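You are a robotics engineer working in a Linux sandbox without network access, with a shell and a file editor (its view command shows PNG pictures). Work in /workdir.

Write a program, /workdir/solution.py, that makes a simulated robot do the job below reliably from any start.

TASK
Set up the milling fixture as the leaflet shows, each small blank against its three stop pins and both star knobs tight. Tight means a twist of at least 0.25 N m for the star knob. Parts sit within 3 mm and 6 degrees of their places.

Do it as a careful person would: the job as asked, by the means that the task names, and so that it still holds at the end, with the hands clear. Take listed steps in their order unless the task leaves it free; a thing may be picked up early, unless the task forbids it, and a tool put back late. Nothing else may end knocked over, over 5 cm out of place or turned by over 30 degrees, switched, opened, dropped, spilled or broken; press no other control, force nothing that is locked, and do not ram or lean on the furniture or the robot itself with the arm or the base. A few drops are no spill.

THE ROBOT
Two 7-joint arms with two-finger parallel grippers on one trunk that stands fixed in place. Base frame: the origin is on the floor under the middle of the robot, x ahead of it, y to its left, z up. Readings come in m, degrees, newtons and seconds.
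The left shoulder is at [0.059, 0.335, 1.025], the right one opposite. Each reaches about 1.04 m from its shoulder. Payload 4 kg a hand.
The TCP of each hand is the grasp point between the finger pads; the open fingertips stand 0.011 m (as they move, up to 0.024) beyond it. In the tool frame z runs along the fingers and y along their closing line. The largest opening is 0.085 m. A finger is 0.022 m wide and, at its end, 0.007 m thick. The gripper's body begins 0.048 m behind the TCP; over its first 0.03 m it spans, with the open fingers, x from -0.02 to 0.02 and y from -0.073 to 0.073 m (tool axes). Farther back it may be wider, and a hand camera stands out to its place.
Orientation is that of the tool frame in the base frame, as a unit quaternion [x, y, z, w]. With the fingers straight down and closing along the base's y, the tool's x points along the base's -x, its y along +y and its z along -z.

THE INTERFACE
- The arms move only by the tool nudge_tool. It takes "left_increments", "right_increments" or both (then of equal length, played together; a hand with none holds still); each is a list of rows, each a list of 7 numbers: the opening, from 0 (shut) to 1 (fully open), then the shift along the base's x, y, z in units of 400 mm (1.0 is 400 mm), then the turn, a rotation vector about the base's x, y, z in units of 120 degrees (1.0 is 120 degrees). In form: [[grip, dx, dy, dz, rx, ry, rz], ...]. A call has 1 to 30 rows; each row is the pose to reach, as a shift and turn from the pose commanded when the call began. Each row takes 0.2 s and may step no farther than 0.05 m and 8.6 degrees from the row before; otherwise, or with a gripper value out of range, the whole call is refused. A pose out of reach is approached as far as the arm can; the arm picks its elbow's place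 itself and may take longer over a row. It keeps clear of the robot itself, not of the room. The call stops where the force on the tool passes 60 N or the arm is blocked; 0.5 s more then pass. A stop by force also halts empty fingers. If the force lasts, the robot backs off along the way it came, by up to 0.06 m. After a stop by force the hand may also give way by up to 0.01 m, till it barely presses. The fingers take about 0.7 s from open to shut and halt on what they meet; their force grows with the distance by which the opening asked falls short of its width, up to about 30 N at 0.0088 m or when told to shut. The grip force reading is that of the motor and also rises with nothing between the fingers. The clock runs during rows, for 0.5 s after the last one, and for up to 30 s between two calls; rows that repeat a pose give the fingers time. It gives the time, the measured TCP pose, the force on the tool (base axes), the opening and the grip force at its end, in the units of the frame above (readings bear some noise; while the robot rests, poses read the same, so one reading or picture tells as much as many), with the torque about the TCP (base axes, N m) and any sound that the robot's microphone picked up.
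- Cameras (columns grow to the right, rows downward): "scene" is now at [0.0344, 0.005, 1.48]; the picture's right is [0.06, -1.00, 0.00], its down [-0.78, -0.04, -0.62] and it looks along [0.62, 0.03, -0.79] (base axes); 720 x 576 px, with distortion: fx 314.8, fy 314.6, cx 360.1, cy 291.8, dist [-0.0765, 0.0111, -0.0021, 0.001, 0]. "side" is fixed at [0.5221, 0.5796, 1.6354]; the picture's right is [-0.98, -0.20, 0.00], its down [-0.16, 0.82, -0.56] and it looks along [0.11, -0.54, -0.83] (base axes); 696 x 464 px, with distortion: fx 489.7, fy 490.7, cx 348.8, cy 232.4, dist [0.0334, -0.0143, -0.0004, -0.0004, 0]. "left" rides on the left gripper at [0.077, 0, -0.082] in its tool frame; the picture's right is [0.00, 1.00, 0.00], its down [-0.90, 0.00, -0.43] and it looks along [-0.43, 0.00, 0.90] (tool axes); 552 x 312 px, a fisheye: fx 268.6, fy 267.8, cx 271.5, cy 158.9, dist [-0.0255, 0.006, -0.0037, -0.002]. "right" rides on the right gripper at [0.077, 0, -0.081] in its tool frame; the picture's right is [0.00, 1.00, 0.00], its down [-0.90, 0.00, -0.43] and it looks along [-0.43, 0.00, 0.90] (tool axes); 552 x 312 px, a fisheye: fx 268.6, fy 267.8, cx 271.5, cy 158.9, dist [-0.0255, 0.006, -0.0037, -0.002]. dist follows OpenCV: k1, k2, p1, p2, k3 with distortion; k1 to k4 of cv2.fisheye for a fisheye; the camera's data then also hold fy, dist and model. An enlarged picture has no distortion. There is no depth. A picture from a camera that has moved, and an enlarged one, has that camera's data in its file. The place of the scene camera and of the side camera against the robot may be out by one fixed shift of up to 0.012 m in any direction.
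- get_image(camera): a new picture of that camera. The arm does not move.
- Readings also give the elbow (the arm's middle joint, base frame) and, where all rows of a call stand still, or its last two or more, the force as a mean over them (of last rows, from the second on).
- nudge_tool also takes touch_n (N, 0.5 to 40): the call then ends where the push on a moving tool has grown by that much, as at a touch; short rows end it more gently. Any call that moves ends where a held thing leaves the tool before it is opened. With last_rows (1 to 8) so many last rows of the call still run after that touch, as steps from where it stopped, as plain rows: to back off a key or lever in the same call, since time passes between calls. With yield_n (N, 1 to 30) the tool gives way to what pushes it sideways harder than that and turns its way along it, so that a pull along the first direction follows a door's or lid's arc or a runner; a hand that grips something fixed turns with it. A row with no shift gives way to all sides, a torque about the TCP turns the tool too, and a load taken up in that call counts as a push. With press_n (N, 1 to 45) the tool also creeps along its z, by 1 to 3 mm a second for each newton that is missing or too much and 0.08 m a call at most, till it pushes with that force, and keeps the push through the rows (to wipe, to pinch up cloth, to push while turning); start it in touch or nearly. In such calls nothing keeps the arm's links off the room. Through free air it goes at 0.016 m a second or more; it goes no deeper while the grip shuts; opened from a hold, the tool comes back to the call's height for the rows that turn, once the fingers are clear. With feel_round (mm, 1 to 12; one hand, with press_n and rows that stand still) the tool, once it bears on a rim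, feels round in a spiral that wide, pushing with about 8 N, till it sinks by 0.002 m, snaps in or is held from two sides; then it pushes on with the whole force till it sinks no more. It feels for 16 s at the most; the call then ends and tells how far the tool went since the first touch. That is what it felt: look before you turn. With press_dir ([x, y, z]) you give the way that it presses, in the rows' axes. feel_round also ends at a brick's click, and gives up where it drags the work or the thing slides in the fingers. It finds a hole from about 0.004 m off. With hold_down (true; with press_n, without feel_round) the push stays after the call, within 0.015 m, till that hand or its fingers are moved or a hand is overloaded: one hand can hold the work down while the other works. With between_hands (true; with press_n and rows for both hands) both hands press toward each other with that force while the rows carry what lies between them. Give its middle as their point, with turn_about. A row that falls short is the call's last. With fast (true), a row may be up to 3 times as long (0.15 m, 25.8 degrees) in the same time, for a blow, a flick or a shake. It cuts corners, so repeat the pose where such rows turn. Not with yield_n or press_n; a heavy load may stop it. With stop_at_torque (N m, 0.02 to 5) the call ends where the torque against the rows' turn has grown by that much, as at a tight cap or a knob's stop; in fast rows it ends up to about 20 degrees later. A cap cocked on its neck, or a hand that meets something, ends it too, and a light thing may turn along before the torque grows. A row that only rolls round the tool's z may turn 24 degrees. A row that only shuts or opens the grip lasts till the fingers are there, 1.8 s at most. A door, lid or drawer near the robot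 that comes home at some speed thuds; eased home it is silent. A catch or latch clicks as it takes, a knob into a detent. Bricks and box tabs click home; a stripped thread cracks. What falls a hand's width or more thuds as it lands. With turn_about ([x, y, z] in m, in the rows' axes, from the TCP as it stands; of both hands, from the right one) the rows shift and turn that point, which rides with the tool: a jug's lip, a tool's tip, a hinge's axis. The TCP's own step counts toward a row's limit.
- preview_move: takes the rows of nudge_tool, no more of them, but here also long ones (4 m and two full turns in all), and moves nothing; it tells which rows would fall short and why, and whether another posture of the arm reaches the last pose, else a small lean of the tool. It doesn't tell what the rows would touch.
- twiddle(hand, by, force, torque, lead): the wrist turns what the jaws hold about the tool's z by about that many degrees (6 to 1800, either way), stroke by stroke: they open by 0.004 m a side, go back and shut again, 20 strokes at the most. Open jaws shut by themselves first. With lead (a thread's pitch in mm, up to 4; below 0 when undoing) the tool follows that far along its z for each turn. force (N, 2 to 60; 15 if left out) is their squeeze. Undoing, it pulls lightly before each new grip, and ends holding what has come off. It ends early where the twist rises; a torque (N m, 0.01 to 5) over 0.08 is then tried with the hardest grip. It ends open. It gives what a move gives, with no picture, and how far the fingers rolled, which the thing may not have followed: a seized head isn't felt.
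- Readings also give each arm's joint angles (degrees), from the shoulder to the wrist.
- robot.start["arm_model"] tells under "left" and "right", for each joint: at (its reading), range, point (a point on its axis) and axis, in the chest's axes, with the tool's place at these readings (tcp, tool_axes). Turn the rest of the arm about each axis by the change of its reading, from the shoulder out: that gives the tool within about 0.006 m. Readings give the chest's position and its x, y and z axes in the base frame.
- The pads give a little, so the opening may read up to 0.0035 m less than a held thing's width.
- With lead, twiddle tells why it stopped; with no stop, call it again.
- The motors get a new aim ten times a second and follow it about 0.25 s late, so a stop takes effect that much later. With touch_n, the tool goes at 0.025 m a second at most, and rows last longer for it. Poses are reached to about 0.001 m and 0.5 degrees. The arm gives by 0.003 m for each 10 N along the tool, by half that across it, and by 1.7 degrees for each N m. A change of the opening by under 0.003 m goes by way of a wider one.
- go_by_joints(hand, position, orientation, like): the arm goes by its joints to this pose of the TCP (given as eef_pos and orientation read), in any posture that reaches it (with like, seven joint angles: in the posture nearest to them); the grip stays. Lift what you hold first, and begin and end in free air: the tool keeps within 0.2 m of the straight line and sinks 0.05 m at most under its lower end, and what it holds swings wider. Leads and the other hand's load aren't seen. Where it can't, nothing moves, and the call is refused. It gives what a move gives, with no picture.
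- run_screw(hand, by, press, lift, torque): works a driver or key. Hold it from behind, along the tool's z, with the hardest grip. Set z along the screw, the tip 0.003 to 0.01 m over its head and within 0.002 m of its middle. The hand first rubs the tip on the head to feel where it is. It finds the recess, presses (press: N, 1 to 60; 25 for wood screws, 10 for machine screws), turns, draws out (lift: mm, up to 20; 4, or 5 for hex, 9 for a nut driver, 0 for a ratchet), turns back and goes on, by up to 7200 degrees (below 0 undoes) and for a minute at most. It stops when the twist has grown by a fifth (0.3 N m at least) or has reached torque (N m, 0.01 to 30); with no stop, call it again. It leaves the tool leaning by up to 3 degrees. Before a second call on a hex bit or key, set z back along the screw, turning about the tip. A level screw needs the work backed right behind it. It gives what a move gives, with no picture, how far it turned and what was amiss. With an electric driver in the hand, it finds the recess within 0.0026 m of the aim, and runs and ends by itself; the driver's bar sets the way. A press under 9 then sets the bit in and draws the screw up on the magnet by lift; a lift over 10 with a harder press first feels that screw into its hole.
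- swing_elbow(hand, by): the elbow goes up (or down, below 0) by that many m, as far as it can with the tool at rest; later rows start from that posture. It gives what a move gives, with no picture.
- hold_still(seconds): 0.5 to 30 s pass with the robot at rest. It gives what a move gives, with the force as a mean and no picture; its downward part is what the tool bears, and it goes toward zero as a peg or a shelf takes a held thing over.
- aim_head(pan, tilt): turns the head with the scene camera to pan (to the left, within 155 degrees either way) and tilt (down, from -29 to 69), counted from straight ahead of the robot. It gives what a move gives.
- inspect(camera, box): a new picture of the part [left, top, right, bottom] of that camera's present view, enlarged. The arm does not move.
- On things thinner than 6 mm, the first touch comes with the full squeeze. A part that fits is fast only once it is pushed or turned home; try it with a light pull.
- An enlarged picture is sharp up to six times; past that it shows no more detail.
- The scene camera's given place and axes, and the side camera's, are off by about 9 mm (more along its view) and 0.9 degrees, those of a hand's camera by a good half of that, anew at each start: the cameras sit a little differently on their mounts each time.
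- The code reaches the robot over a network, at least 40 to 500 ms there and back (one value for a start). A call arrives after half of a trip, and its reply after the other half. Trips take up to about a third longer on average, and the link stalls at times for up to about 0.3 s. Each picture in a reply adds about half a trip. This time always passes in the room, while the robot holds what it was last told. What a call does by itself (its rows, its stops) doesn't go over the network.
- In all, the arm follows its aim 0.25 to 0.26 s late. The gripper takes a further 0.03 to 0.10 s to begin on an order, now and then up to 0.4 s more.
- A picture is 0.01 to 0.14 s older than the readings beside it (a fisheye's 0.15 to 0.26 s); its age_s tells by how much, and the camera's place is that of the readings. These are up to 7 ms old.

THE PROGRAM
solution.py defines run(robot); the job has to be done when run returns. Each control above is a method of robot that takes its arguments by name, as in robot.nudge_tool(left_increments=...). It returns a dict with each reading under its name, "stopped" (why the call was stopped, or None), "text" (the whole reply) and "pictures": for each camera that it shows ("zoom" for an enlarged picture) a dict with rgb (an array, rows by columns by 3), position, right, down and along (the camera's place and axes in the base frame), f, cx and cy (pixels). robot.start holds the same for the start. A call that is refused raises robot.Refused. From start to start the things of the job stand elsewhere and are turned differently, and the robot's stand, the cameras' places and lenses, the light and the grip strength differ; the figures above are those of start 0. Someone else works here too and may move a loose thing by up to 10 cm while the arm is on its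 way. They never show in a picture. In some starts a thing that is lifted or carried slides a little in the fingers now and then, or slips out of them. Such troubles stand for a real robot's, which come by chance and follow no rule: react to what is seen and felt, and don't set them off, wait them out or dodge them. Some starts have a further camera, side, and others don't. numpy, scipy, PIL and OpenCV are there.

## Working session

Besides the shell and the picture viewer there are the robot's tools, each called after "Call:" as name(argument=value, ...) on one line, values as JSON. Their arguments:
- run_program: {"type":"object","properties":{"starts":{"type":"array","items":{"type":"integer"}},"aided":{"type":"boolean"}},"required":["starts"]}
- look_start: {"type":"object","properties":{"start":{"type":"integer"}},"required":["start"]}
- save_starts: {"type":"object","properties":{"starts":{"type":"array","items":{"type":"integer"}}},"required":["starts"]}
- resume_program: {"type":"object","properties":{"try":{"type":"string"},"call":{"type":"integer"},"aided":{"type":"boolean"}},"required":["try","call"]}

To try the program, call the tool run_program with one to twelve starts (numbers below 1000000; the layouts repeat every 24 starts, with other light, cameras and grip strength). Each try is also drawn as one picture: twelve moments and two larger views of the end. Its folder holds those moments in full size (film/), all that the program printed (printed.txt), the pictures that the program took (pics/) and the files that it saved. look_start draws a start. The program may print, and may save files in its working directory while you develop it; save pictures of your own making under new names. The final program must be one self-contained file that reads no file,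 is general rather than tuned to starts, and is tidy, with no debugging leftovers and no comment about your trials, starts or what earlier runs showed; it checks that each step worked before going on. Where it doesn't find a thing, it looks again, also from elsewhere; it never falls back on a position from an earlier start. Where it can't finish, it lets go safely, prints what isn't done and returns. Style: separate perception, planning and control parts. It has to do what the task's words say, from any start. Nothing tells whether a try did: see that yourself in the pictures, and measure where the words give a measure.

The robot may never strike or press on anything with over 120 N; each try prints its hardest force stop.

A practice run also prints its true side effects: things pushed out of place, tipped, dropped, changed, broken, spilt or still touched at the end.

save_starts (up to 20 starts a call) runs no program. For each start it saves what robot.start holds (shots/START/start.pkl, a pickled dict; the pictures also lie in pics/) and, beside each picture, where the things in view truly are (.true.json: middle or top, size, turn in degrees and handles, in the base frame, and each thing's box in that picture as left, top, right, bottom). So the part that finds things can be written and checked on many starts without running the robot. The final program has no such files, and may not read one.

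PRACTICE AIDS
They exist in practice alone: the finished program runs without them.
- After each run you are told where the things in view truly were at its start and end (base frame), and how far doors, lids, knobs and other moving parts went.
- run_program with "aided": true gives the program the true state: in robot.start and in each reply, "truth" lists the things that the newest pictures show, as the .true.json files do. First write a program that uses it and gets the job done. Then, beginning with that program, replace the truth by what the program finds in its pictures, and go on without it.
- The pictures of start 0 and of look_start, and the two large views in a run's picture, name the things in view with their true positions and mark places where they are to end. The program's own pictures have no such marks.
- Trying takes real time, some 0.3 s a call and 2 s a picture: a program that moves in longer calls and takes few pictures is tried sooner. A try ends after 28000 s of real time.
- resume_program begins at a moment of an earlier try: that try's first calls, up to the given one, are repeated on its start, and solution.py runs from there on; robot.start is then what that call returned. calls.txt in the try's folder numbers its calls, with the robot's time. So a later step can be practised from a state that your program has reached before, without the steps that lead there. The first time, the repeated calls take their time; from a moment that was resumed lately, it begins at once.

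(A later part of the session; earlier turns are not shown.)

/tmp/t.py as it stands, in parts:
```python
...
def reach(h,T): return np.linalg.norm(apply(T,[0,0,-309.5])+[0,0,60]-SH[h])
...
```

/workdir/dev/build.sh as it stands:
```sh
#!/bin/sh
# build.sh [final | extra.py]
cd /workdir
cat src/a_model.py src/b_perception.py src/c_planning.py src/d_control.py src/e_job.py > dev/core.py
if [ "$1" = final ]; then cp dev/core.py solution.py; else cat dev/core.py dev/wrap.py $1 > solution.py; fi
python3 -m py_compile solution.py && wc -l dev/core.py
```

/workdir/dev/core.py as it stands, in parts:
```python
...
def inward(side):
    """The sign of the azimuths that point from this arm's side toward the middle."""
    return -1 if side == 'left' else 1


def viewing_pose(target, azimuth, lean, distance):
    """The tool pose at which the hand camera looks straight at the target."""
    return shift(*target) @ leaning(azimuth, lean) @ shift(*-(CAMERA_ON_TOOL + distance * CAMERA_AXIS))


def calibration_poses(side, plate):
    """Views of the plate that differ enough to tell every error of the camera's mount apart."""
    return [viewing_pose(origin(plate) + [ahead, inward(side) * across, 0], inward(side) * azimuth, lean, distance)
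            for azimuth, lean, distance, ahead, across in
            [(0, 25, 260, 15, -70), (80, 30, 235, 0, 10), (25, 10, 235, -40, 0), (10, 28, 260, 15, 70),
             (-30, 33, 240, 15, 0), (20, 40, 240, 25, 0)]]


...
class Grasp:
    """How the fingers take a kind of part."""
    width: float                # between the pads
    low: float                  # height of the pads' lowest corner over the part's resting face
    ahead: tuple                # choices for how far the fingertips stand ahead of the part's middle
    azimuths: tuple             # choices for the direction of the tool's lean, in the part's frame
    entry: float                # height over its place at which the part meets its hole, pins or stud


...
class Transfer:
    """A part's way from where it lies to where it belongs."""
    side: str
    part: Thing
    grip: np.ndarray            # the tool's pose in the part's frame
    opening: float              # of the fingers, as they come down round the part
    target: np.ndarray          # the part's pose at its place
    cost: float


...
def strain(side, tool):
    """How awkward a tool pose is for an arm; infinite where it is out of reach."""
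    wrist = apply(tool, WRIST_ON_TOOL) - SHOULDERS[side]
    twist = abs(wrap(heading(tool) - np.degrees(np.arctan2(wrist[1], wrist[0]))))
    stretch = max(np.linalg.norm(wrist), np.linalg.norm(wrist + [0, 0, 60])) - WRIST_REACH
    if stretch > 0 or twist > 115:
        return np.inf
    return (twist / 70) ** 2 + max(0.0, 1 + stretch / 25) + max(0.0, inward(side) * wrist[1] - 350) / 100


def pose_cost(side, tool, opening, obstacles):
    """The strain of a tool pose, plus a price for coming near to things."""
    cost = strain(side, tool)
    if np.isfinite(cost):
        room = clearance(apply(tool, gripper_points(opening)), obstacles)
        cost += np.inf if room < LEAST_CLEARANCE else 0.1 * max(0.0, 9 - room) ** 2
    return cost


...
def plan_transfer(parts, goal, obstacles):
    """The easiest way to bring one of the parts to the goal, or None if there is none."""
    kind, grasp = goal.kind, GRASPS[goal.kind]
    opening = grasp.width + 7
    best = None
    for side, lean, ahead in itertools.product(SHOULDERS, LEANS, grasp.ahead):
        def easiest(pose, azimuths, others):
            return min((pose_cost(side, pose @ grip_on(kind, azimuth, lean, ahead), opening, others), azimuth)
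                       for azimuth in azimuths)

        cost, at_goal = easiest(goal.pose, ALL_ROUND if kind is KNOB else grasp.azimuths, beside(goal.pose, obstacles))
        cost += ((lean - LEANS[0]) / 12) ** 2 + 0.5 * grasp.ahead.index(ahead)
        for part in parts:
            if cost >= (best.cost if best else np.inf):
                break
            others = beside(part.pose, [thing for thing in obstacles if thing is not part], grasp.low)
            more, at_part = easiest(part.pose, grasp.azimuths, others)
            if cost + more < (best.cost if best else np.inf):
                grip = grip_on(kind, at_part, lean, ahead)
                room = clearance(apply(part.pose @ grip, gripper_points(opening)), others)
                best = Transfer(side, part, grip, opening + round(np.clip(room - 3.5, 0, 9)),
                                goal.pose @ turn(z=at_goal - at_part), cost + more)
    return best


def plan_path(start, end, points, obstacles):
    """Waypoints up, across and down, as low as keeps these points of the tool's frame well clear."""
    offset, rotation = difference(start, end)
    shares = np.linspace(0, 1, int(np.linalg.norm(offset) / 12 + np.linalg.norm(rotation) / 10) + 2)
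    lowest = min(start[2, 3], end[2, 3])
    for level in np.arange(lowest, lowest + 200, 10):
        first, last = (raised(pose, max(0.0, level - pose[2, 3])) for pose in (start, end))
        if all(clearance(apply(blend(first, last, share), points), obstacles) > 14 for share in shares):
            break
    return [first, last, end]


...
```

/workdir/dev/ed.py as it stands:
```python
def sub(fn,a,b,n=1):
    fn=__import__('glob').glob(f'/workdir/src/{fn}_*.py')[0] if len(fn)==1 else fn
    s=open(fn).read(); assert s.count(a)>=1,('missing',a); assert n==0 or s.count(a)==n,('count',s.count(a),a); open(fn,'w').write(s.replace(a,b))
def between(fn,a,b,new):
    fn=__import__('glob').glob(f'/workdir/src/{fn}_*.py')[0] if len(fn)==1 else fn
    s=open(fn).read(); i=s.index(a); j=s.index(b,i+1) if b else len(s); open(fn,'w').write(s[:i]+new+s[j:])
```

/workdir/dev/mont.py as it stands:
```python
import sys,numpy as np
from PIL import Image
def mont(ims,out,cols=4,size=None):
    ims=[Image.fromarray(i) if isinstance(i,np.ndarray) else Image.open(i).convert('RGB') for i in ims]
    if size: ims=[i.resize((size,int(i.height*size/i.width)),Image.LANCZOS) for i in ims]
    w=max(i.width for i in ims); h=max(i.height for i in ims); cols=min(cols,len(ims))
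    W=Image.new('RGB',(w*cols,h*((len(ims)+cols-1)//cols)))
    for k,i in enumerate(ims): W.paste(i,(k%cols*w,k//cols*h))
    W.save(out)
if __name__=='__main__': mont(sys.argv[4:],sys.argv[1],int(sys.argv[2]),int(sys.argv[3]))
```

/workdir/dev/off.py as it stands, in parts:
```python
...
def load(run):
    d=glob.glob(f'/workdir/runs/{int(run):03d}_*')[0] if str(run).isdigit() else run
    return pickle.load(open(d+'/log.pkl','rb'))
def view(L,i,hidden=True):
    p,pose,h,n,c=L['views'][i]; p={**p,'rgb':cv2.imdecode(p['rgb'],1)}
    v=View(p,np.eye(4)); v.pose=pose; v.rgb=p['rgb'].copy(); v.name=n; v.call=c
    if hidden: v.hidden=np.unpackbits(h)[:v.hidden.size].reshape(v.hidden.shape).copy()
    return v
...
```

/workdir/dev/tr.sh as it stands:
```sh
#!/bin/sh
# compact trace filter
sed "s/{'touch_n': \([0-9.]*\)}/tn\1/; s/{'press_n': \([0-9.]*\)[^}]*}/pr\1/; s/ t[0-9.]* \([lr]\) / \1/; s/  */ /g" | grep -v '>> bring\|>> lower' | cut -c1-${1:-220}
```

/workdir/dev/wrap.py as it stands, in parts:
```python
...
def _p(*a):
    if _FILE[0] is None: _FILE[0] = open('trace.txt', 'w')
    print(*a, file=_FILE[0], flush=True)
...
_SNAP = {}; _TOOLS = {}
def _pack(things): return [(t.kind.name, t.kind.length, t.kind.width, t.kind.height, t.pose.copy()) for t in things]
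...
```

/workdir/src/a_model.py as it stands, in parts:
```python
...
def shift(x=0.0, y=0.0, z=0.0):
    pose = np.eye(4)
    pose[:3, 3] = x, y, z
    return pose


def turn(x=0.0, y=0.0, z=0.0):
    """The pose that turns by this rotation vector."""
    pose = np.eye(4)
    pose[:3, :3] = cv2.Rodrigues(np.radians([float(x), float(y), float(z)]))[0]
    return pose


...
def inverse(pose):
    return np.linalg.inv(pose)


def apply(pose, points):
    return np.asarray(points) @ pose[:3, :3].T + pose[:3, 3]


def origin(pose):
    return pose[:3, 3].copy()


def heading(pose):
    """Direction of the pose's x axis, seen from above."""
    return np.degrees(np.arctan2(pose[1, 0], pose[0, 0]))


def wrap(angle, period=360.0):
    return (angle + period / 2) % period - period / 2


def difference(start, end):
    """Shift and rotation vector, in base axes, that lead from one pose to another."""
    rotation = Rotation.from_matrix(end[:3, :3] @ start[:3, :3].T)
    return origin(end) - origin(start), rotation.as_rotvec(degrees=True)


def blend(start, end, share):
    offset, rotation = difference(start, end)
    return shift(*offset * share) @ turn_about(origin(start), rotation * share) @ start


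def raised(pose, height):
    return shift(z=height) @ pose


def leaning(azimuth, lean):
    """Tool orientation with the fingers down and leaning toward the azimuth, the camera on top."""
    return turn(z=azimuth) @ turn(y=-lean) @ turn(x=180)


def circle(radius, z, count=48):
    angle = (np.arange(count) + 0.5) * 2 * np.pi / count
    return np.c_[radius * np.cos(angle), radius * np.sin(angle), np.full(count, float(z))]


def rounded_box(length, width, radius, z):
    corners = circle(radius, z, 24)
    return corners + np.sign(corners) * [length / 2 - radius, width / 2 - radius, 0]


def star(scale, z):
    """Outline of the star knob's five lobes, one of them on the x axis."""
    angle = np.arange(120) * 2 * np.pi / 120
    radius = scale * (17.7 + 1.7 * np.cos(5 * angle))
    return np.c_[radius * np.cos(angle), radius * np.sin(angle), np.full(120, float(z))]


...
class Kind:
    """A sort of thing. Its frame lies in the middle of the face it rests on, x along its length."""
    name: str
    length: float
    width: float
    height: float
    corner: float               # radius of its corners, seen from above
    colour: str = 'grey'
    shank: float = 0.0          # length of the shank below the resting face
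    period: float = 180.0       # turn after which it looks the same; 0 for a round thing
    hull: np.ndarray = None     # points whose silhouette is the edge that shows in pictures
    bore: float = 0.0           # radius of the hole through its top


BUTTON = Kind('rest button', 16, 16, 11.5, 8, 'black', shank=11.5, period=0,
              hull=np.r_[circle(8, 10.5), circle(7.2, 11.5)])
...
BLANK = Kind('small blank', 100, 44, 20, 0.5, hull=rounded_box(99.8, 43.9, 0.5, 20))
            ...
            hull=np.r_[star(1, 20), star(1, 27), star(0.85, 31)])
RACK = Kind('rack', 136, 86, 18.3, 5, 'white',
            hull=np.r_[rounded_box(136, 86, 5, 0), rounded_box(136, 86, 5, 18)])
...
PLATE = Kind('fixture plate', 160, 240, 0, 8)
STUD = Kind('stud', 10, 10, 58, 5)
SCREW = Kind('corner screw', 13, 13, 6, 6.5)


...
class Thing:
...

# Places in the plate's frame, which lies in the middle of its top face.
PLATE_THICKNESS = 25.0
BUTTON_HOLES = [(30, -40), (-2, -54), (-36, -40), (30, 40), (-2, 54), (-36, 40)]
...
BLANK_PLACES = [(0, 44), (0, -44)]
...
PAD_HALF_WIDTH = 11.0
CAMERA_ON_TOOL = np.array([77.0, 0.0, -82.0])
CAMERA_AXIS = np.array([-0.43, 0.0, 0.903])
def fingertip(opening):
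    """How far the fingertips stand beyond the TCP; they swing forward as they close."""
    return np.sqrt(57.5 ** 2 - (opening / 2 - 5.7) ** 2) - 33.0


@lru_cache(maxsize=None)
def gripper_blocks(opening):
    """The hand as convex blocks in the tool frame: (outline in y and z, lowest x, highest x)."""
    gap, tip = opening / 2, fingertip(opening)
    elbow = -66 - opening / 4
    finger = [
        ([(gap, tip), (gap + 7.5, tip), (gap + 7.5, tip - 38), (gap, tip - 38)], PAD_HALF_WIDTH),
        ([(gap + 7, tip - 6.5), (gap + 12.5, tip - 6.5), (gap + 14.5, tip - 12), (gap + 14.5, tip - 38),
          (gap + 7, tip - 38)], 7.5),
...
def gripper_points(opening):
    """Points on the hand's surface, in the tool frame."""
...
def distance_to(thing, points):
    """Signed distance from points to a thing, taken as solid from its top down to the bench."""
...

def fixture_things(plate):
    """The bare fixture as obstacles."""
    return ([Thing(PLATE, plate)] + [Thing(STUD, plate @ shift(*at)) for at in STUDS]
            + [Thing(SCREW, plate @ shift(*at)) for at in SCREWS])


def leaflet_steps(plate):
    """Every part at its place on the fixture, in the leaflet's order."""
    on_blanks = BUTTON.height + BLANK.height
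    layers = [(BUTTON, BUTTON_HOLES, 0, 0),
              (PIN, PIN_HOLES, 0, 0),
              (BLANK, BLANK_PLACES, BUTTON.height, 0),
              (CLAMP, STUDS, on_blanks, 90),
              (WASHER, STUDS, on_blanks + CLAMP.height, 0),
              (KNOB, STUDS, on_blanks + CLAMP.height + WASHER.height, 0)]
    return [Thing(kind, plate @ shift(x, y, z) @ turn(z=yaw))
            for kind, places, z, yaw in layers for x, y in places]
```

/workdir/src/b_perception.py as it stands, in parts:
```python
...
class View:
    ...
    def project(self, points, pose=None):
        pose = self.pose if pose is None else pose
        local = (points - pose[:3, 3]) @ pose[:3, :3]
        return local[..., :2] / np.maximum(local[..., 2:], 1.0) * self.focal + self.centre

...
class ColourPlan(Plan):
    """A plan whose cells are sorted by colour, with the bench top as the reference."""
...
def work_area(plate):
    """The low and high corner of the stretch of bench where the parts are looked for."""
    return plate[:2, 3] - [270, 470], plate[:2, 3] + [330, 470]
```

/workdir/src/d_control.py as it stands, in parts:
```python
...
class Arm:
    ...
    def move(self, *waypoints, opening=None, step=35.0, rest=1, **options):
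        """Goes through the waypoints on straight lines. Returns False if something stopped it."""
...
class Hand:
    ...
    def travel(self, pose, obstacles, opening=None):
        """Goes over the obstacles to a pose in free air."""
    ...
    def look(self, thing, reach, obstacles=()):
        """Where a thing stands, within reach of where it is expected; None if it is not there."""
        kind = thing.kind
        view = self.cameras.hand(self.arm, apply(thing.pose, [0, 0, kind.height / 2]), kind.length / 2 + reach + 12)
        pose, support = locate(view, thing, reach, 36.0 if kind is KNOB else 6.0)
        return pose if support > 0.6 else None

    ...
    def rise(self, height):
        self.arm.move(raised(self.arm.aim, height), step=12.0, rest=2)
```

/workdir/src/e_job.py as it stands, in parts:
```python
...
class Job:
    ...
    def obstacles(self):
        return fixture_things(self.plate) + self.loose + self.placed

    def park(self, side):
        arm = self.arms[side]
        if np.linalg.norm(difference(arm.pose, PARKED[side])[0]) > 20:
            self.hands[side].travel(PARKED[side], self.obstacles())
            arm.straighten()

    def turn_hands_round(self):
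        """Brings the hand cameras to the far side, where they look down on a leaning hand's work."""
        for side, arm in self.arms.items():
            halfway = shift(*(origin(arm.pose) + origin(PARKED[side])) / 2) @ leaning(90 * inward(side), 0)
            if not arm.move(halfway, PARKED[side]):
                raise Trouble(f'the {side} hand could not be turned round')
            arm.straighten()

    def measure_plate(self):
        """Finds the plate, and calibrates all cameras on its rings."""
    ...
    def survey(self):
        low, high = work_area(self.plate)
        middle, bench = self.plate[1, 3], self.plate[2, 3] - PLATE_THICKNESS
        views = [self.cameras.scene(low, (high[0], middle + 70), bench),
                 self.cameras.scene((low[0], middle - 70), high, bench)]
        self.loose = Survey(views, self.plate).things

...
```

View /tmp/m0.png

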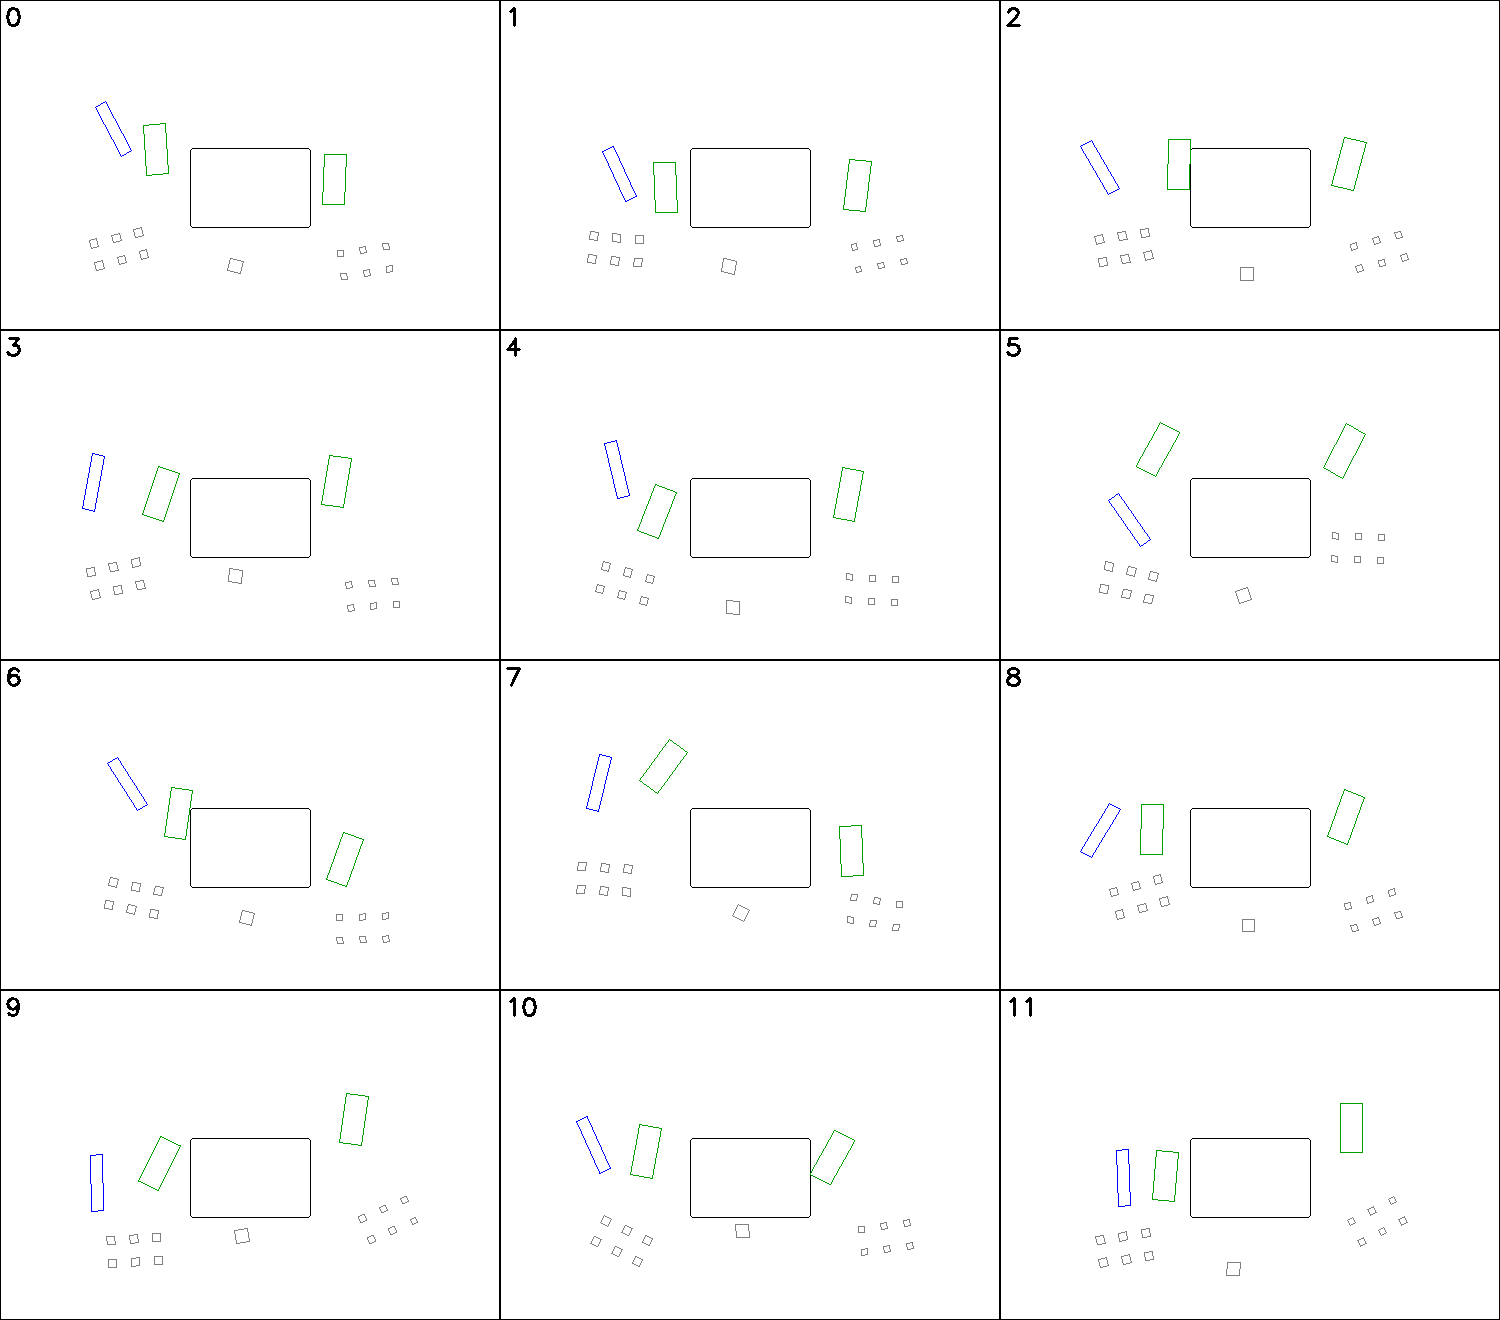

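```bash
cd /workdir/dev; cat > /tmp/x.py <<'E'
def _main(robot):
    job = Job(robot); job.turn_hands_round(); job.measure_plate(); job.survey()
    _SNAP[_N[0]] = dict(loose=_pack(job.loose), placed=[]); _p('## snapshot', _N[0])
    hand = job.hands['left']; arm = hand.arm
    b = max((t for t in job.loose if t.kind is BLANK), key=lambda t: t.pose[1,3])
    tool = shift(*origin(b.pose)+[0,0,20+11*np.sin(np.radians(15))]) @ leaning(0,15) @ shift(11,0,-fingertip(20))
    hand.travel(raised(tool, 25), job.obstacles(), 20)
    hand.look(b, 7)
    arm.move(raised(tool, -2), step=4, touch_n=4)
    arm.move(rest=4, press_n=8, press_dir=[0,0,-1])
    arm.move(shift(0,30)@arm.aim, step=4, press_n=8, press_dir=[0,0,-1])
    hand.rise(30)
    hand.look(b, 30)
    job.park('left')
    def prev(*ps):
        rows=[]
        for pose in ps:
            o, r = difference(arm.aim, pose); rows.append([0.3, *(o/400).tolist(), *(r/120).tolist()])
        r = robot._r.preview_move(left_increments=rows); _N[0]+=1
        return r
    r = prev(shift(600,250,850)@leaning(0,60)); _p({k:v for k,v in r.items() if k not in ('pictures','truth')})
    for x,y in ((560,200),(720,80)):
      for lean in (-30, 0, 60):
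        for az in (-150,-120,-90,-45,0,45,90,120,150):
            p = shift(x,y,800)@leaning(az,lean)
            _p(x,y,lean,az,round(strain('left',p),1), prev(p)['text'][:400].replace('\n',' | '))
E
./build.sh /tmp/x.py
```

```text
1130 dev/core.py
```

Call:
run_program(starts=[2], aided=true)

```text
start 2: the program ran to its end; ended at 94 s after 97 calls; force stops 0; side effects: none; picture: runs/016_start2/film.png
truly, at the start (base frame, m): rest button middle [0.577, 0.335, 0.759], turned -82.0 degrees; rest button middle [0.583, 0.29, 0.759], turned -82.0 degrees; rest button middle [0.59, 0.244, 0.759], turned -82.0 degrees; rest button middle [0.622, 0.342, 0.759], turned -82.0 degrees; rest button middle [0.629, 0.296, 0.759], turned -82.0 degrees; rest button middle [0.635, 0.251, 0.759], turned -82.0 degrees; stop pin middle [0.564, -0.178, 0.767], turned -76.0 degrees; stop pin middle [0.575, -0.223, 0.767], turned -76.0 degrees; stop pin middle [0.586, -0.268, 0.767], turned -76.0 degrees; stop pin middle [0.608, -0.167, 0.767], turned -76.0 degrees; stop pin middle [0.62, -0.212, 0.767], turned -76.0 degrees; stop pin middle [0.631, -0.256, 0.767], turned -76.0 degrees; small blank middle [0.772, 0.183, 0.75], turned -91.0 degrees; bridge clamp middle [0.766, 0.341, 0.747], turned 30.0 degrees; thick washer middle [0.553, 0.047, 0.754], turned -92.0 degrees; small blank middle [0.773, -0.157, 0.75], turned -105.0 degrees
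truly, at the end (base frame, m): rest button middle [0.577, 0.335, 0.759], turned -82.0 degrees; rest button middle [0.583, 0.29, 0.759], turned -82.0 degrees; rest button middle [0.59, 0.244, 0.759], turned -82.0 degrees; rest button middle [0.622, 0.342, 0.759], turned -82.0 degrees; rest button middle [0.629, 0.296, 0.759], turned -82.0 degrees; rest button middle [0.635, 0.251, 0.759], turned -82.0 degrees; stop pin middle [0.564, -0.178, 0.767], turned -76.0 degrees; stop pin middle [0.575, -0.223, 0.767], turned -76.0 degrees; stop pin middle [0.586, -0.268, 0.767], turned -76.0 degrees; stop pin middle [0.608, -0.167, 0.767], turned -76.0 degrees; stop pin middle [0.62, -0.212, 0.767], turned -76.0 degrees; stop pin middle [0.631, -0.256, 0.767], turned -76.0 degrees; small blank middle [0.772, 0.211, 0.75], turned -91.0 degrees; bridge clamp middle [0.766, 0.341, 0.747], turned 30.0 degrees; thick washer middle [0.553, 0.047, 0.754], turned -92.0 degrees; small blank middle [0.773, -0.157, 0.75], turned -105.0 degrees
real 119s cpu 7s
```

```bash
cd /workdir/dev; sed -n '/## snap/,$p' ../runs/016_start2/trace.txt | ./tr.sh 330 | sed 's/Preview only; nothing moved.//'
```

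```text
## snapshot 34
35 l n15 g20 d[ 275.8 -265.7 -185.5] <778.1 183.6 814.1 h0.0 t14.9> F [ 0.8 0.1 -0.2] T [0.0, -0.02, -0.02] w20.0/0 q [11, 60, -2, 52, 6, 52, -15] 
 = locate view16 small blank<771.7 183.7 740.0 h-1.5 t0.0> 7 6.00 -> (<772.2 183.4 740.0 h-1.5 t0.0>, 0.85) 0.1s
37 l n8 g20 d[ -0.3 0. -27. ] tn4 <775.6 183.8 788.2 h0.0 t14.9> F [ 0.5 -0.3 0.5] T [-0.03, 0.03, 0.01] w20.0/0 
38 l n4 g20 d[0. 0. 0.] pr8 <776.6 183.3 785.8 h0.1 t15.2> F [-2.1 0.4 5.2] T [0.09, 0.11, 0.0] w20.0/0 
39 l n9 g20 d[ 0. 30. 0.] pr8 <778.4 208.7 786.0 h-0.1 t15.5> F [ 0.2 -3.5 8. ] T [-0.03, 0.0, -0.02] w20.2/0 
 truth small blank [0.775, 0.206, 0.75] yaw -91.0 tilt 0 
40 l n5 g20 d[ 0. 0. 30.] <775.5 213.6 809.1 h0.0 t14.9> F [-0.2 -0.1 0. ] T [0.01, 0.01, -0.01] w20.0/0 
 truth small blank [0.772, 0.211, 0.75] yaw -91.0 tilt 0 
 = locate view17 small blank<771.7 183.7 740.0 h-1.5 t0.0> 30 6.00 -> (<772.3 211.4 740.0 h-0.7 t0.0>, 0.84) 0.1s
42 l n14 g20 d[-275.5 236.4 190.9] <499.5 450.7 998.5 h15.1 t14.8> F [-0.4 0.3 0.2] T [0.01, 0.0, 0.03] w20.0/0 q [-16, 12, 0, 103, 0, 49, 0] 
{'stopped': None, 'text': 'every row is in reach', 'every row is in reach': ''}
560 200 -30 -150 inf every row is in reach
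560 200 -30 -120 1.6 every row is in reach
560 200 -30 -90 0.7 every row is in reach
560 200 -30 -45 0.1 every row is in reach
560 200 -30 0 0.0 every row is in reach
560 200 -30 45 0.5 every row is in reach
560 200 -30 90 1.6 every row is in reach
560 200 -30 120 inf every row is in reach
560 200 -30 150 inf every row is in reach
560 200 0 -150 inf every row is in reach
560 200 0 -120 2.2 every row is in reach
560 200 0 -90 1.1 every row is in reach
560 200 0 -45 0.2 every row is in reach
560 200 0 0 0.0 every row is in reach
560 200 0 45 0.7 every row is in reach
560 200 0 90 2.3 every row is in reach
560 200 0 120 inf every row is in reach
560 200 0 150 inf every row is in reach
560 200 60 -150 inf left hand would fall short: row 1 (row 1: joint 6 at its end (1 is at the shoulder); short by 0.013 m and 7.0 degrees; no clear posture reaches the last pose from here; it does with the tool turned by [1.0, -12.0, 9.0] degrees about the base axes)
560 200 60 -120 inf every row is in reach
560 200 60 -90 2.2 every row is in reach
560 200 60 -45 0.6 every row is in reach
560 200 60 0 0.2 every row is in reach
560 200 60 45 1.7 every row is in reach
560 200 60 90 inf every row is in reach
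560 200 60 120 inf left hand would fall short: row 1 (row 1: joint 6 at its end (1 is at the shoulder); short by 0.011 m and 4.0 degrees; no clear posture reaches the last pose from here; it does with the tool turned by [-7.0, -10.0, -9.0] degrees about the base axes)
560 200 60 150 inf left hand would fall short: row 1 (row 1: joint 6 at its end (1 is at the shoulder); short by 0.064 m and 27.0 degrees; no clear posture reaches the last pose from here; it does with the tool turned by [-1.0, -24.0, -18.0] degrees about the base axes)
720 80 -30 -150 inf every row is in reach
720 80 -30 -120 2.1 every row is in reach
720 80 -30 -90 inf left hand would fall short: row 1 (row 1: joint 4 at its end (1 is at the shoulder); short by 0.048 m and 12.0 degrees; no clear posture reaches the last pose from here; it does with the tool turned by [0.0, -26.0, -15.0] degrees about the base axes)
720 80 -30 -45 inf left hand would fall short: row 1 (row 1: the arm is stretched; short by 0.113 m and 18.0 degrees; no clear posture reaches the last pose from here)
720 80 -30 0 inf left hand would fall short: row 1 (row 1: joint 4, 6 at its end (1 is at the shoulder); short by 0.117 m and 11.0 degrees; no clear posture reaches the last pose from here)
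720 80 -30 45 inf left hand would fall short: row 1 (row 1: joint 4 at its end (1 is at the shoulder); short by 0.065 m and 7.0 degrees; no clear posture reaches the last pose from here; it does with the tool turned by [2.0, -28.0, 11.0] degrees about the base axes)
720 80 -30 90 2.0 every row is in reach
720 80 -30 120 inf every row is in reach
720 80 -30 150 inf every row is in reach
720 80 0 -150 inf every row is in reach
720 80 0 -120 2.8 every row is in reach
720 80 0 -90 1.7 every row is in reach
720 80 0 -45 0.9 every row is in reach
720 80 0 0 0.9 every row is in reach
720 80 0 45 1.7 every row is in reach
720 80 0 90 3.3 every row is in reach
720 80 0 120 inf every row is in reach
720 80 0 150 inf every row is in reach
720 80 60 -150 inf left hand would fall short: row 1 (row 1: joint 4, 6 at its end (1 is at the shoulder); short by 0.119 m and 42.0 degrees; no clear posture reaches the last pose from here)
720 80 60 -120 inf left hand would fall short: row 1 (row 1: joint 4 at its end (1 is at the shoulder); short by 0.043 m and 13.0 degrees; no clear posture reaches the last pose from here; it does with the tool turned by [-8.0, -13.0, 26.0] degrees about the base axes)
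720 80 60 -90 1.7 every row is in reach
720 80 60 -45 0.3 every row is in reach
720 80 60 0 0.2 every row is in reach
720 80 60 45 2.5 every row is in reach
720 80 60 90 inf left hand would fall short: row 1 (row 1: the arm is stretched; short by 0.076 m and 14.0 degrees; no clear posture reaches the last pose from here)
720 80 60 120 inf left hand would fall short: row 1 (row 1: joint 6 at its end (1 is at the shoulder); short by 0.138 m and 33.0 degrees; no clear posture reaches the last pose from here)
720 80 60 150 inf left hand would fall short: row 1 (row 1: joint 6 at its end (1 is at the shoulder); short by 0.187 m and 55.0 degrees; no clear posture reaches the last pose from here)
```

```bash
cd /workdir; cp -r src /tmp/src_015; cd dev; python3 - <<'E'
from ed import *
# ---------- models
sub('a',"""    bore: float = 0.0           # radius of the hole through its top
""","""    bore: float = 0.0           # radius of the hole through its top
    entry: float = 0.0          # height over its place at which it meets its hole, pins or stud
""")
between('a',"BUTTON = Kind(","RACK = Kind(",'''BUTTON = Kind('rest button', 16, 16, 11.5, 8, 'black', shank=11.5, period=0, entry=11.5,
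              hull=np.r_[circle(8, 10.5), circle(7.2, 11.5)])
PIN = Kind('stop pin', 12, 12, 28.5, 6, 'brass', shank=11.5, period=0, entry=11.5,
           hull=np.r_[circle(6, 0), circle(6, 24), circle(4.2, 28.5)])
BLANK = Kind('small blank', 100, 44, 20, 0.5, entry=17, hull=rounded_box(99.8, 43.9, 0.5, 20))
CLAMP = Kind('bridge clamp', 112, 24, 14, 4, 'blue', bore=6, entry=26.5,
             hull=np.r_[rounded_box(112, 24, 4, 0), rounded_box(112, 24, 4, 14)])
WASHER = Kind('thick washer', 26, 26, 5, 13, period=0, bore=5.5, entry=12.5, hull=circle(12.6, 5))
KNOB = Kind('star knob', 39, 39, 31, 19.5, 'red', period=72, entry=7.5,
            hull=np.r_[star(1, 20), star(1, 27), star(0.85, 31)])
''')
sub('a',"""SCREW = Kind('corner screw', 13, 13, 6, 6.5)
""","""SCREW = Kind('corner screw', 13, 13, 6, 6.5, 'black')
RING = Kind('yellow ring', 18, 18, 0, 9, 'brass')
BENCH = Kind('bench', 2000, 2000, 0, 1)
""")
sub('a',"STUD = Kind('stud', 10, 10, 58, 5)","STUD = Kind('stud', 10, 10, 58, 5, 'black')")
sub('a',"""def wrap(angle""",'''def tilt(pose):
    """Angle between the pose's z axis and the upright."""
    return np.degrees(np.arccos(np.clip(pose[2, 2], -1, 1)))


def wrap(angle''')
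sub('a',"""# Places in the plate's frame""",'''@lru_cache(maxsize=None)
def peg_solids(kind):
    """The head and the shank of a peg (a rest button or a stop pin), each as the points of a convex hull."""
    return (np.r_[circle(kind.width / 2, 0), kind.hull],
            np.r_[circle(4.9, 0), circle(4.9, 2 - kind.shank), circle(3.8, -kind.shank)])


# Places in the plate's frame''')
between('a',"def fixture_things",None,'''def fixture_things(plate):
    """The bench and the bare fixture as obstacles."""
    return ([Thing(BENCH, raised(plate, -PLATE_THICKNESS)), Thing(PLATE, plate)]
            + [Thing(kind, plate @ shift(*at))
               for kind, places in ((STUD, STUDS), (SCREW, SCREWS), (RING, PIN_HOLES)) for at in places])


def leaflet_steps(plate):
    """The leaflet's steps in their order, each as the list of its parts at their places."""
    on_blanks = BUTTON.height + BLANK.height
    layers = [(BUTTON, BUTTON_HOLES, 0, 0),
              (PIN, PIN_HOLES, 0, 0),
              (BLANK, BLANK_PLACES, BUTTON.height, 0),
              (CLAMP, STUDS, on_blanks, 90),
              (WASHER, STUDS, on_blanks + CLAMP.height, 0),
              (KNOB, STUDS, on_blanks + CLAMP.height + WASHER.height, 0)]
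    return [[Thing(kind, plate @ shift(x, y, z) @ turn(z=yaw)) for x, y in places]
            for kind, places, z, yaw in layers]

''')
E
python3 - <<'E'
from off import *
import json,glob
# look at how a lying button shows
O=[]
for r,i,p in [('015_start4',21,(665,414,748)),('015_start7',33,(668,353,769)),('010_start4',19,(632,181,748))]:
    L=load('../runs/'+r); v=view(L,i); u=v.project(np.array(p,float)).astype(int); O.append(cv2.resize(v.rgb[u[1]-30:u[1]+30,u[0]-30:u[0]+30],None,fx=6,fy=6,interpolation=cv2.INTER_CUBIC))
    vs=[view(L,i-1,False),view(L,i,False)]; P=ColourPlan(vs,*work_area(L['plate']),748)
    im=np.zeros(P.seen.shape+(3,),np.uint8); im[P.seen]=60; im[P.masks['black']]=255; im[(P.light<-.6)&P.seen]=(255,0,0); im[P.masks['brass']]=(255,255,0); O.append(np.ascontiguousarray(im.transpose(1,0,2)[::-1,::-1]))
mont(O[::2]+O[1::2],'/tmp/m0.png',3)
E
```

```text
(no output)
```

View /tmp/m0.png

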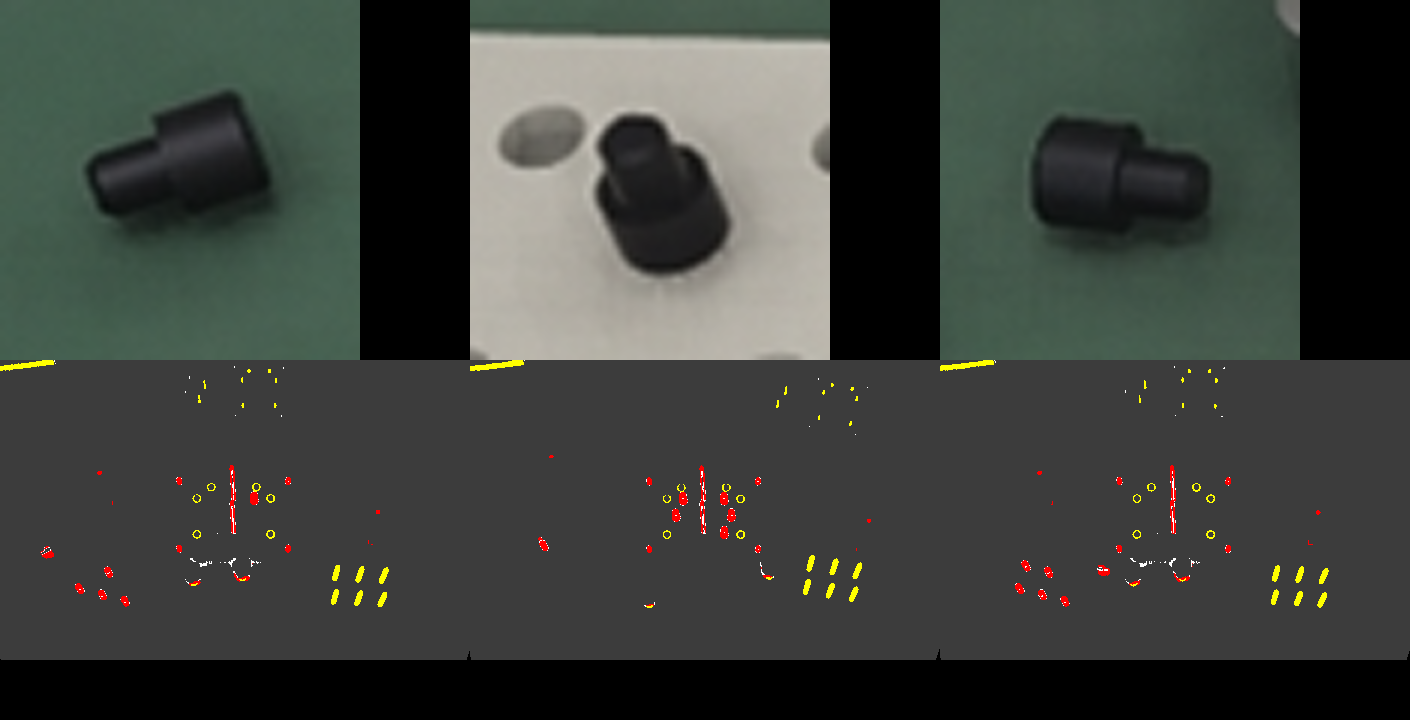

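```bash
cd /workdir/dev; cat > ../src/c_planning.py <<'E'
# ======================================================================================================
# Planning: viewpoints, grips, reach and paths
# ======================================================================================================

SHOULDERS = {'left': np.array([60.0, 335.0, 1025.0]), 'right': np.array([60.0, -335.0, 1025.0])}
WRIST_ON_TOOL = np.array([0.0, 0.0, -309.5])
WRIST_REACH = 728.0
PARKED = {'left': shift(500, 450, 1000) @ leaning(15, 15), 'right': shift(500, -450, 1000) @ leaning(-15, 15)}
PARKED_JOINTS = [-15.0, 13.0, 0.0, 102.0, 0.0, 50.0, 0.0]
LEAST_CLEARANCE = 1.5
ALL_ROUND = tuple(range(0, 360, 15))


def inward(side):
    """The sign of the azimuths that point from this arm's side toward the middle."""
    return -1 if side == 'left' else 1


def clearance(points, obstacles, enough=30.0):
    """The least distance from the points to any of the obstacles, up to what is enough."""
    low, high = points.min(axis=0), points.max(axis=0)
    least = enough
    for thing in obstacles:
        gap = np.linalg.norm((origin(thing.pose).clip(low, high) - origin(thing.pose))[:2])
        if gap < np.hypot(thing.kind.length, thing.kind.width) / 2 + least:
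            near = points[points[:, 2] < thing.top + least]
            least = distance_to(thing, near).min(initial=least)
    return least


def rising_over(height, obstacles):
    return [thing for thing in obstacles if thing.top > height + 1.0]


def floor_under(point, obstacles):
    """The height of the highest thing under a point."""
    return max(thing.top for thing in obstacles if distance_to(thing, np.r_[point[:2], -1000]) < 0)


def strain(side, tool):
    """How awkward a tool pose is for an arm; infinite where it is out of reach."""
    wrist = apply(tool, WRIST_ON_TOOL) - SHOULDERS[side]
    twist = abs(wrap(heading(tool) - np.degrees(np.arctan2(wrist[1], wrist[0]))))
    stretch = max(np.linalg.norm(wrist), np.linalg.norm(wrist + [0, 0, 60])) - WRIST_REACH
    if stretch > 0 or twist > 115:
        return np.inf
    return (twist / 70) ** 2 + max(0.0, 1 + stretch / 25) + max(0.0, inward(side) * wrist[1] - 350) / 100


def pose_cost(side, tool, opening, obstacles):
    """The strain of a tool pose, plus a price for coming near to things."""
    cost = strain(side, tool)
    if np.isfinite(cost):
        room = clearance(apply(tool, gripper_points(opening)), obstacles, 9.0)
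        cost += np.inf if room < LEAST_CLEARANCE else 0.1 * (9 - room) ** 2
    return cost


def plan_path(start, end, points, obstacles):
    """Waypoints up, across and down, as low as keeps these points of the tool's frame well clear."""
    offset, rotation = difference(start, end)
    shares = np.linspace(0, 1, int(np.linalg.norm(offset) / 12 + np.linalg.norm(rotation) / 10) + 2)
    lowest = min(start[2, 3], end[2, 3])
    for level in np.arange(lowest, lowest + 200, 10):
        way = [raised(pose, max(0.0, level - pose[2, 3])) for pose in (start, end)]
        if abs(heading(end) - heading(start)) > 100:
            # The wrist cannot turn through the back, so a long turn is led through the front.
            middle = origin(blend(*way, 0.5))
            way.insert(1, shift(*middle) @ leaning((heading(start) + heading(end)) / 2, 25))
        if all(clearance(apply(blend(first, second, share), points), obstacles) > 14
               for first, second in zip(way, way[1:]) for share in shares):
            break
    return way + [end]


# ---- Viewpoints of the hand cameras ------------------------------------------------------------------

def viewing_pose(target, azimuth, lean, distance):
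    """The tool pose at which the hand camera looks straight at the target."""
    return shift(*target) @ leaning(azimuth, lean) @ shift(*-(CAMERA_ON_TOOL + distance * CAMERA_AXIS))


def calibration_poses(side, plate):
    """Views of the plate that differ enough to tell every error of the camera's mount apart."""
    return [viewing_pose(origin(plate) + [ahead, inward(side) * across, 0], inward(side) * azimuth, lean, distance)
            for azimuth, lean, distance, ahead, across in
            [(0, 25, 260, 15, -70), (80, 30, 235, 0, 10), (25, 10, 235, -40, 0), (10, 28, 260, 15, 70),
             (-30, 33, 240, 15, 0), (20, 40, 240, 25, 0)]]


def overview_poses(side, plate):
    """Views down on this arm's half of the bench, each with the point that it looks at."""
    targets = [origin(plate) + [ahead, -inward(side) * outward, -PLATE_THICKNESS]
               for ahead, outward in [(-120, 300), (90, 300), (70, 60), (-120, 60)]]
    return [(viewing_pose(target, 0, 35, 370), target) for target in targets]


def plan_close_look(target, obstacles):
    """The arm and three tool poses from which its camera sees the target from different sides."""
    for distance in (190, 215, 240, 280):
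        choices = []
        for side, lean, azimuth in itertools.product(SHOULDERS, (20, 32, 44), (-30, 0, 30)):
            poses = [viewing_pose(target, azimuth, lean, distance) @ shift(y=aside) for aside in (-60, 60)]
            poses.append(viewing_pose(target, azimuth, lean + 25, distance))
            choices.append((sum(pose_cost(side, pose, 70, obstacles) for pose in poses) + lean / 30, side, poses))
        cost, side, poses = min(choices, key=lambda choice: choice[0])
        if cost < 6:
            return side, poses
    return None


# ---- Parts that stand as they should -------------------------------------------------------------------

@dataclass(frozen=True)
class Grasp:
    """One way in which the fingers take a part."""
    width: float                # between the pads
    low: float                  # height of the pads' lowest corner over the part's underside
    ahead: float                # how far the fingertips stand ahead of the part's middle
    azimuths: tuple             # choices for the tool's heading, in the part's frame
    price: float = 0.0
    aside: float = 0.0          # from the part's middle to the middle between the pads

    def grip(self, azimuth, lean):
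        """The tool's pose in the part's frame."""
        height = self.low + PAD_HALF_WIDTH * abs(np.sin(np.radians(lean)))
        tips = shift(self.ahead if lean >= 0 else -self.ahead, self.aside, height)
        return turn(z=azimuth) @ tips @ leaning(0, lean) @ shift(z=-fingertip(self.width))


GRASPS = {BUTTON: [Grasp(16, 1.3, 5.5, ALL_ROUND)],
          PIN: [Grasp(12, 10, 5, ALL_ROUND)],
          BLANK: [Grasp(44, 4, ahead, (0, 180), price) for ahead, price in ((6, 0), (12, 0.5), (0, 1))],
          CLAMP: [Grasp(24, 2.5, ahead, (0, 180), price) for ahead, price in ((4, 0), (-8, 0.5))],
          WASHER: [Grasp(26, -3, 4, ALL_ROUND), Grasp(26, 0.8, 7, ALL_ROUND, 8)],
          # A lobe faces a hollow, so the middle between the pads is off the knob's axis.
          KNOB: [Grasp(36, 13, 4, tuple(range(first, 360, 72)), aside=aside) for first, aside in ((18, -1.4), (54, 1.4))]}
LEANS = (22, 15, 29, 36, 43)
LEAST_PLAY = 7                  # how much wider than a part the fingers open round it


@dataclass
class Transfer:
    """A part's way from where it lies to where it is set down."""
    side: str
    part: Thing
    grip: np.ndarray            # the tool's pose in the part's frame
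    width: float                # between the pads
    target: np.ndarray          # the part's pose as it is let go
    cost: float


def opening_for(transfer, obstacles):
    """As wide an opening of the fingers round the part as its neighbours allow."""
    tool = transfer.part.pose @ transfer.grip
    points = apply(tool, gripper_points(transfer.width + LEAST_PLAY))
    room = clearance(points, rising_over(points[:, 2].min() - 1, obstacles))
    return transfer.width + LEAST_PLAY + round(np.clip(room - 3.5, 0, 9))


def without(part, things):
    return [thing for thing in things if thing is not part]


def plan_transfer(parts, goal, obstacles):
    """The easiest way to bring one of the parts to the goal, or None if there is none."""
    def easiest(side, grasp, lean, pose, others):
        others = rising_over(pose[2, 3] + min(grasp.low - 1, 0), others)
        return min((pose_cost(side, pose @ grasp.grip(azimuth, lean), grasp.width + LEAST_PLAY, others), azimuth)
                   for azimuth in grasp.azimuths)

    best, least = None, np.inf
    for grasp, lean, side in itertools.product(GRASPS[goal.kind], LEANS, SHOULDERS):
        free_to_turn = replace(grasp, azimuths=ALL_ROUND) if goal.kind is KNOB else grasp
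        cost, at_goal = easiest(side, free_to_turn, lean, goal.pose, [t for t in obstacles if t not in parts])
        cost += ((lean - LEANS[0]) / 12) ** 2 + grasp.price
        for part in parts if cost < least else []:
            more, at_part = easiest(side, grasp, lean, part.pose, without(part, obstacles))
            if cost + more < least:
                least = cost + more
                best = Transfer(side, part, grasp.grip(at_part, lean), grasp.width,
                                goal.pose @ turn(z=at_goal - at_part), least)
    return best


def plan_drag(parts, goal, obstacles):
    """How the fingertips, pressed on a part that cannot be gripped, slide it to where it can; or None."""
    press = Grasp(10, goal.kind.height, PAD_HALF_WIDTH, ALL_ROUND[::2])
    for distance, part in itertools.product((25, 45, 70, 100), parts):
        others = rising_over(part.pose[2, 3], without(part, obstacles))
        rim = part.points()
        offsets = sorted(circle(distance, 0, 18), key=lambda offset: -clearance(rim + offset, others))
        for offset in offsets:
            rooms = [clearance(rim + share * offset, others) for share in np.linspace(0, 1, 12)]
            target = shift(*offset) @ part.pose
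            if min(rooms) < min(rooms[0] - 0.2, 4) or rooms[-1] < 15:
                continue
            choices = [Transfer(side, part, press.grip(azimuth, lean), press.width, target, lean / 30)
                       for side, azimuth, lean in itertools.product(SHOULDERS, press.azimuths, (15, 29, 43, 55))]
            for choice in choices:
                choice.cost += sum(pose_cost(choice.side, blend(part.pose, target, share) @ choice.grip,
                                             press.width, others) for share in (0, 0.5, 1))
            best = min(choices, key=lambda choice: choice.cost)
            if np.isfinite(best.cost) and plan_transfer([Thing(goal.kind, target)], goal, without(part, obstacles)):
                return best
    return None


# ---- Pegs that have fallen -------------------------------------------------------------------------------
# The pose of a fallen peg keeps its y axis level. The hand takes it leaning back and sets it down
# leaning forward, or the other way round, which stands it up.

LEANS_AT_FALLEN = (20, 5, 40, -15, -30, 60)
LEAST_INSERTION = 5.0           # a peg that is let go this deep in a hole drops home


def lowest_pad_corner(tool, width):
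    return apply(tool, [(x, 0, fingertip(width)) for x in (-PAD_HALF_WIDTH, PAD_HALF_WIDTH)])[:, 2].min()


def grips_on_fallen(peg, obstacles):
    """The ways to take a fallen peg, as transfers that have no target yet."""
    kind = peg.kind
    head = apply(peg.pose, [0, 0, kind.height / 2])
    middle = apply(peg.pose, [0, 0, (kind.height - kind.shank) / 2])
    floor = max(floor_under(middle, obstacles), head[2] - 9)
    others = rising_over(floor, obstacles)
    grasps = [(head, Grasp(kind.width, 1, ahead, (0, 180), price)) for ahead, price in ((5.5, 0), (3, 1), (0.5, 2))]
    if abs(tilt(peg.pose) - 90) < 10:
        grasps += [(middle, Grasp(kind.height + kind.shank, 1, ahead, (90, 270), 3)) for ahead in (6, -6)]
    rolls = ALL_ROUND[::2] if abs(peg.pose[2, 2]) > 0.99 else [0]
    for roll, (point, grasp), lean, side in itertools.product(rolls, grasps, LEANS_AT_FALLEN, SHOULDERS):
        pose = peg.pose @ turn(z=roll)
        frame = shift(*point[:2], floor) @ turn(z=heading(pose @ turn(z=90)) - 90)
        for azimuth in grasp.azimuths:
            tool = frame @ grasp.grip(azimuth, lean)
            cost = pose_cost(side, tool, grasp.width + LEAST_PLAY, others) + grasp.price + abs(lean - 20) / 30
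            if np.isfinite(cost):
                yield Transfer(side, Thing(kind, pose), inverse(pose) @ tool, grasp.width, None, cost)


def plan_regrip(peg, targets, obstacles):
    """The easiest way to bring a fallen peg to one of the targets, given as (pose, height of its floor)."""
    best, least = None, np.inf
    for transfer in sorted(grips_on_fallen(peg, obstacles), key=lambda transfer: transfer.cost):
        for pose, floor in targets if transfer.cost < least else []:
            tool = pose @ transfer.grip
            lean = np.degrees(np.arctan2(tool[2, 0], -tool[2, 2]))
            lift = max(0.0, floor + 1 - lowest_pad_corner(tool, transfer.width))
            if abs(tool[2, 1]) < 0.15 and -32 < lean < 62 and lift < peg.kind.shank - LEAST_INSERTION:
                cost = transfer.cost + 0.3 * lift + pose_cost(transfer.side, raised(tool, lift),
                                                              transfer.width + LEAST_PLAY, rising_over(floor, obstacles))
                if cost < least:
                    best, least = replace(transfer, target=raised(pose, lift), cost=cost), cost
    return best


def plan_standing_up(peg, holes, obstacles):
    """How to stand a fallen peg in one of the holes, or None."""
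    return plan_regrip(peg, [(hole @ turn(z=yaw), hole[2, 3]) for hole in holes for yaw in ALL_ROUND], obstacles)


def plan_laying_down(peg, plate, obstacles):
    """How to lay a fallen peg on a free spot of the bench, turned so that it is easy to stand up; or None."""
    bench = plate[2, 3] - PLATE_THICKNESS
    others = rising_over(bench, obstacles)
    lying = turn(y=np.clip(tilt(peg.pose), 90, 115))
    lying = raised(lying, -apply(lying, np.concatenate(peg_solids(peg.kind)))[:, 2].min())
    leaning_back = Grasp(peg.kind.width, 1, 0, ()).grip(0, min(LEANS_AT_FALLEN))
    choices = []
    for x, y in itertools.product(range(-150, 0, 25), range(-440, 441, 25)):
        spot = np.r_[plate[:2, 3] + [x, y], bench]
        room = clearance(spot[None], others, 70.0)
        for yaw in ALL_ROUND if room > 35 else []:
            frame = shift(*spot) @ turn(z=yaw)
            cost = min(pose_cost(side, frame @ leaning_back, 40, others) for side in SHOULDERS)
            choices.append((cost + (70 - room) / 15, frame @ lying))
    for most in (1.5, 2.5, 5.0):
        transfer = plan_regrip(peg, [(pose, bench) for cost, pose in choices if cost < most], obstacles)
        if transfer:
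            return transfer
    return None


E
```

```text
(no output)
```

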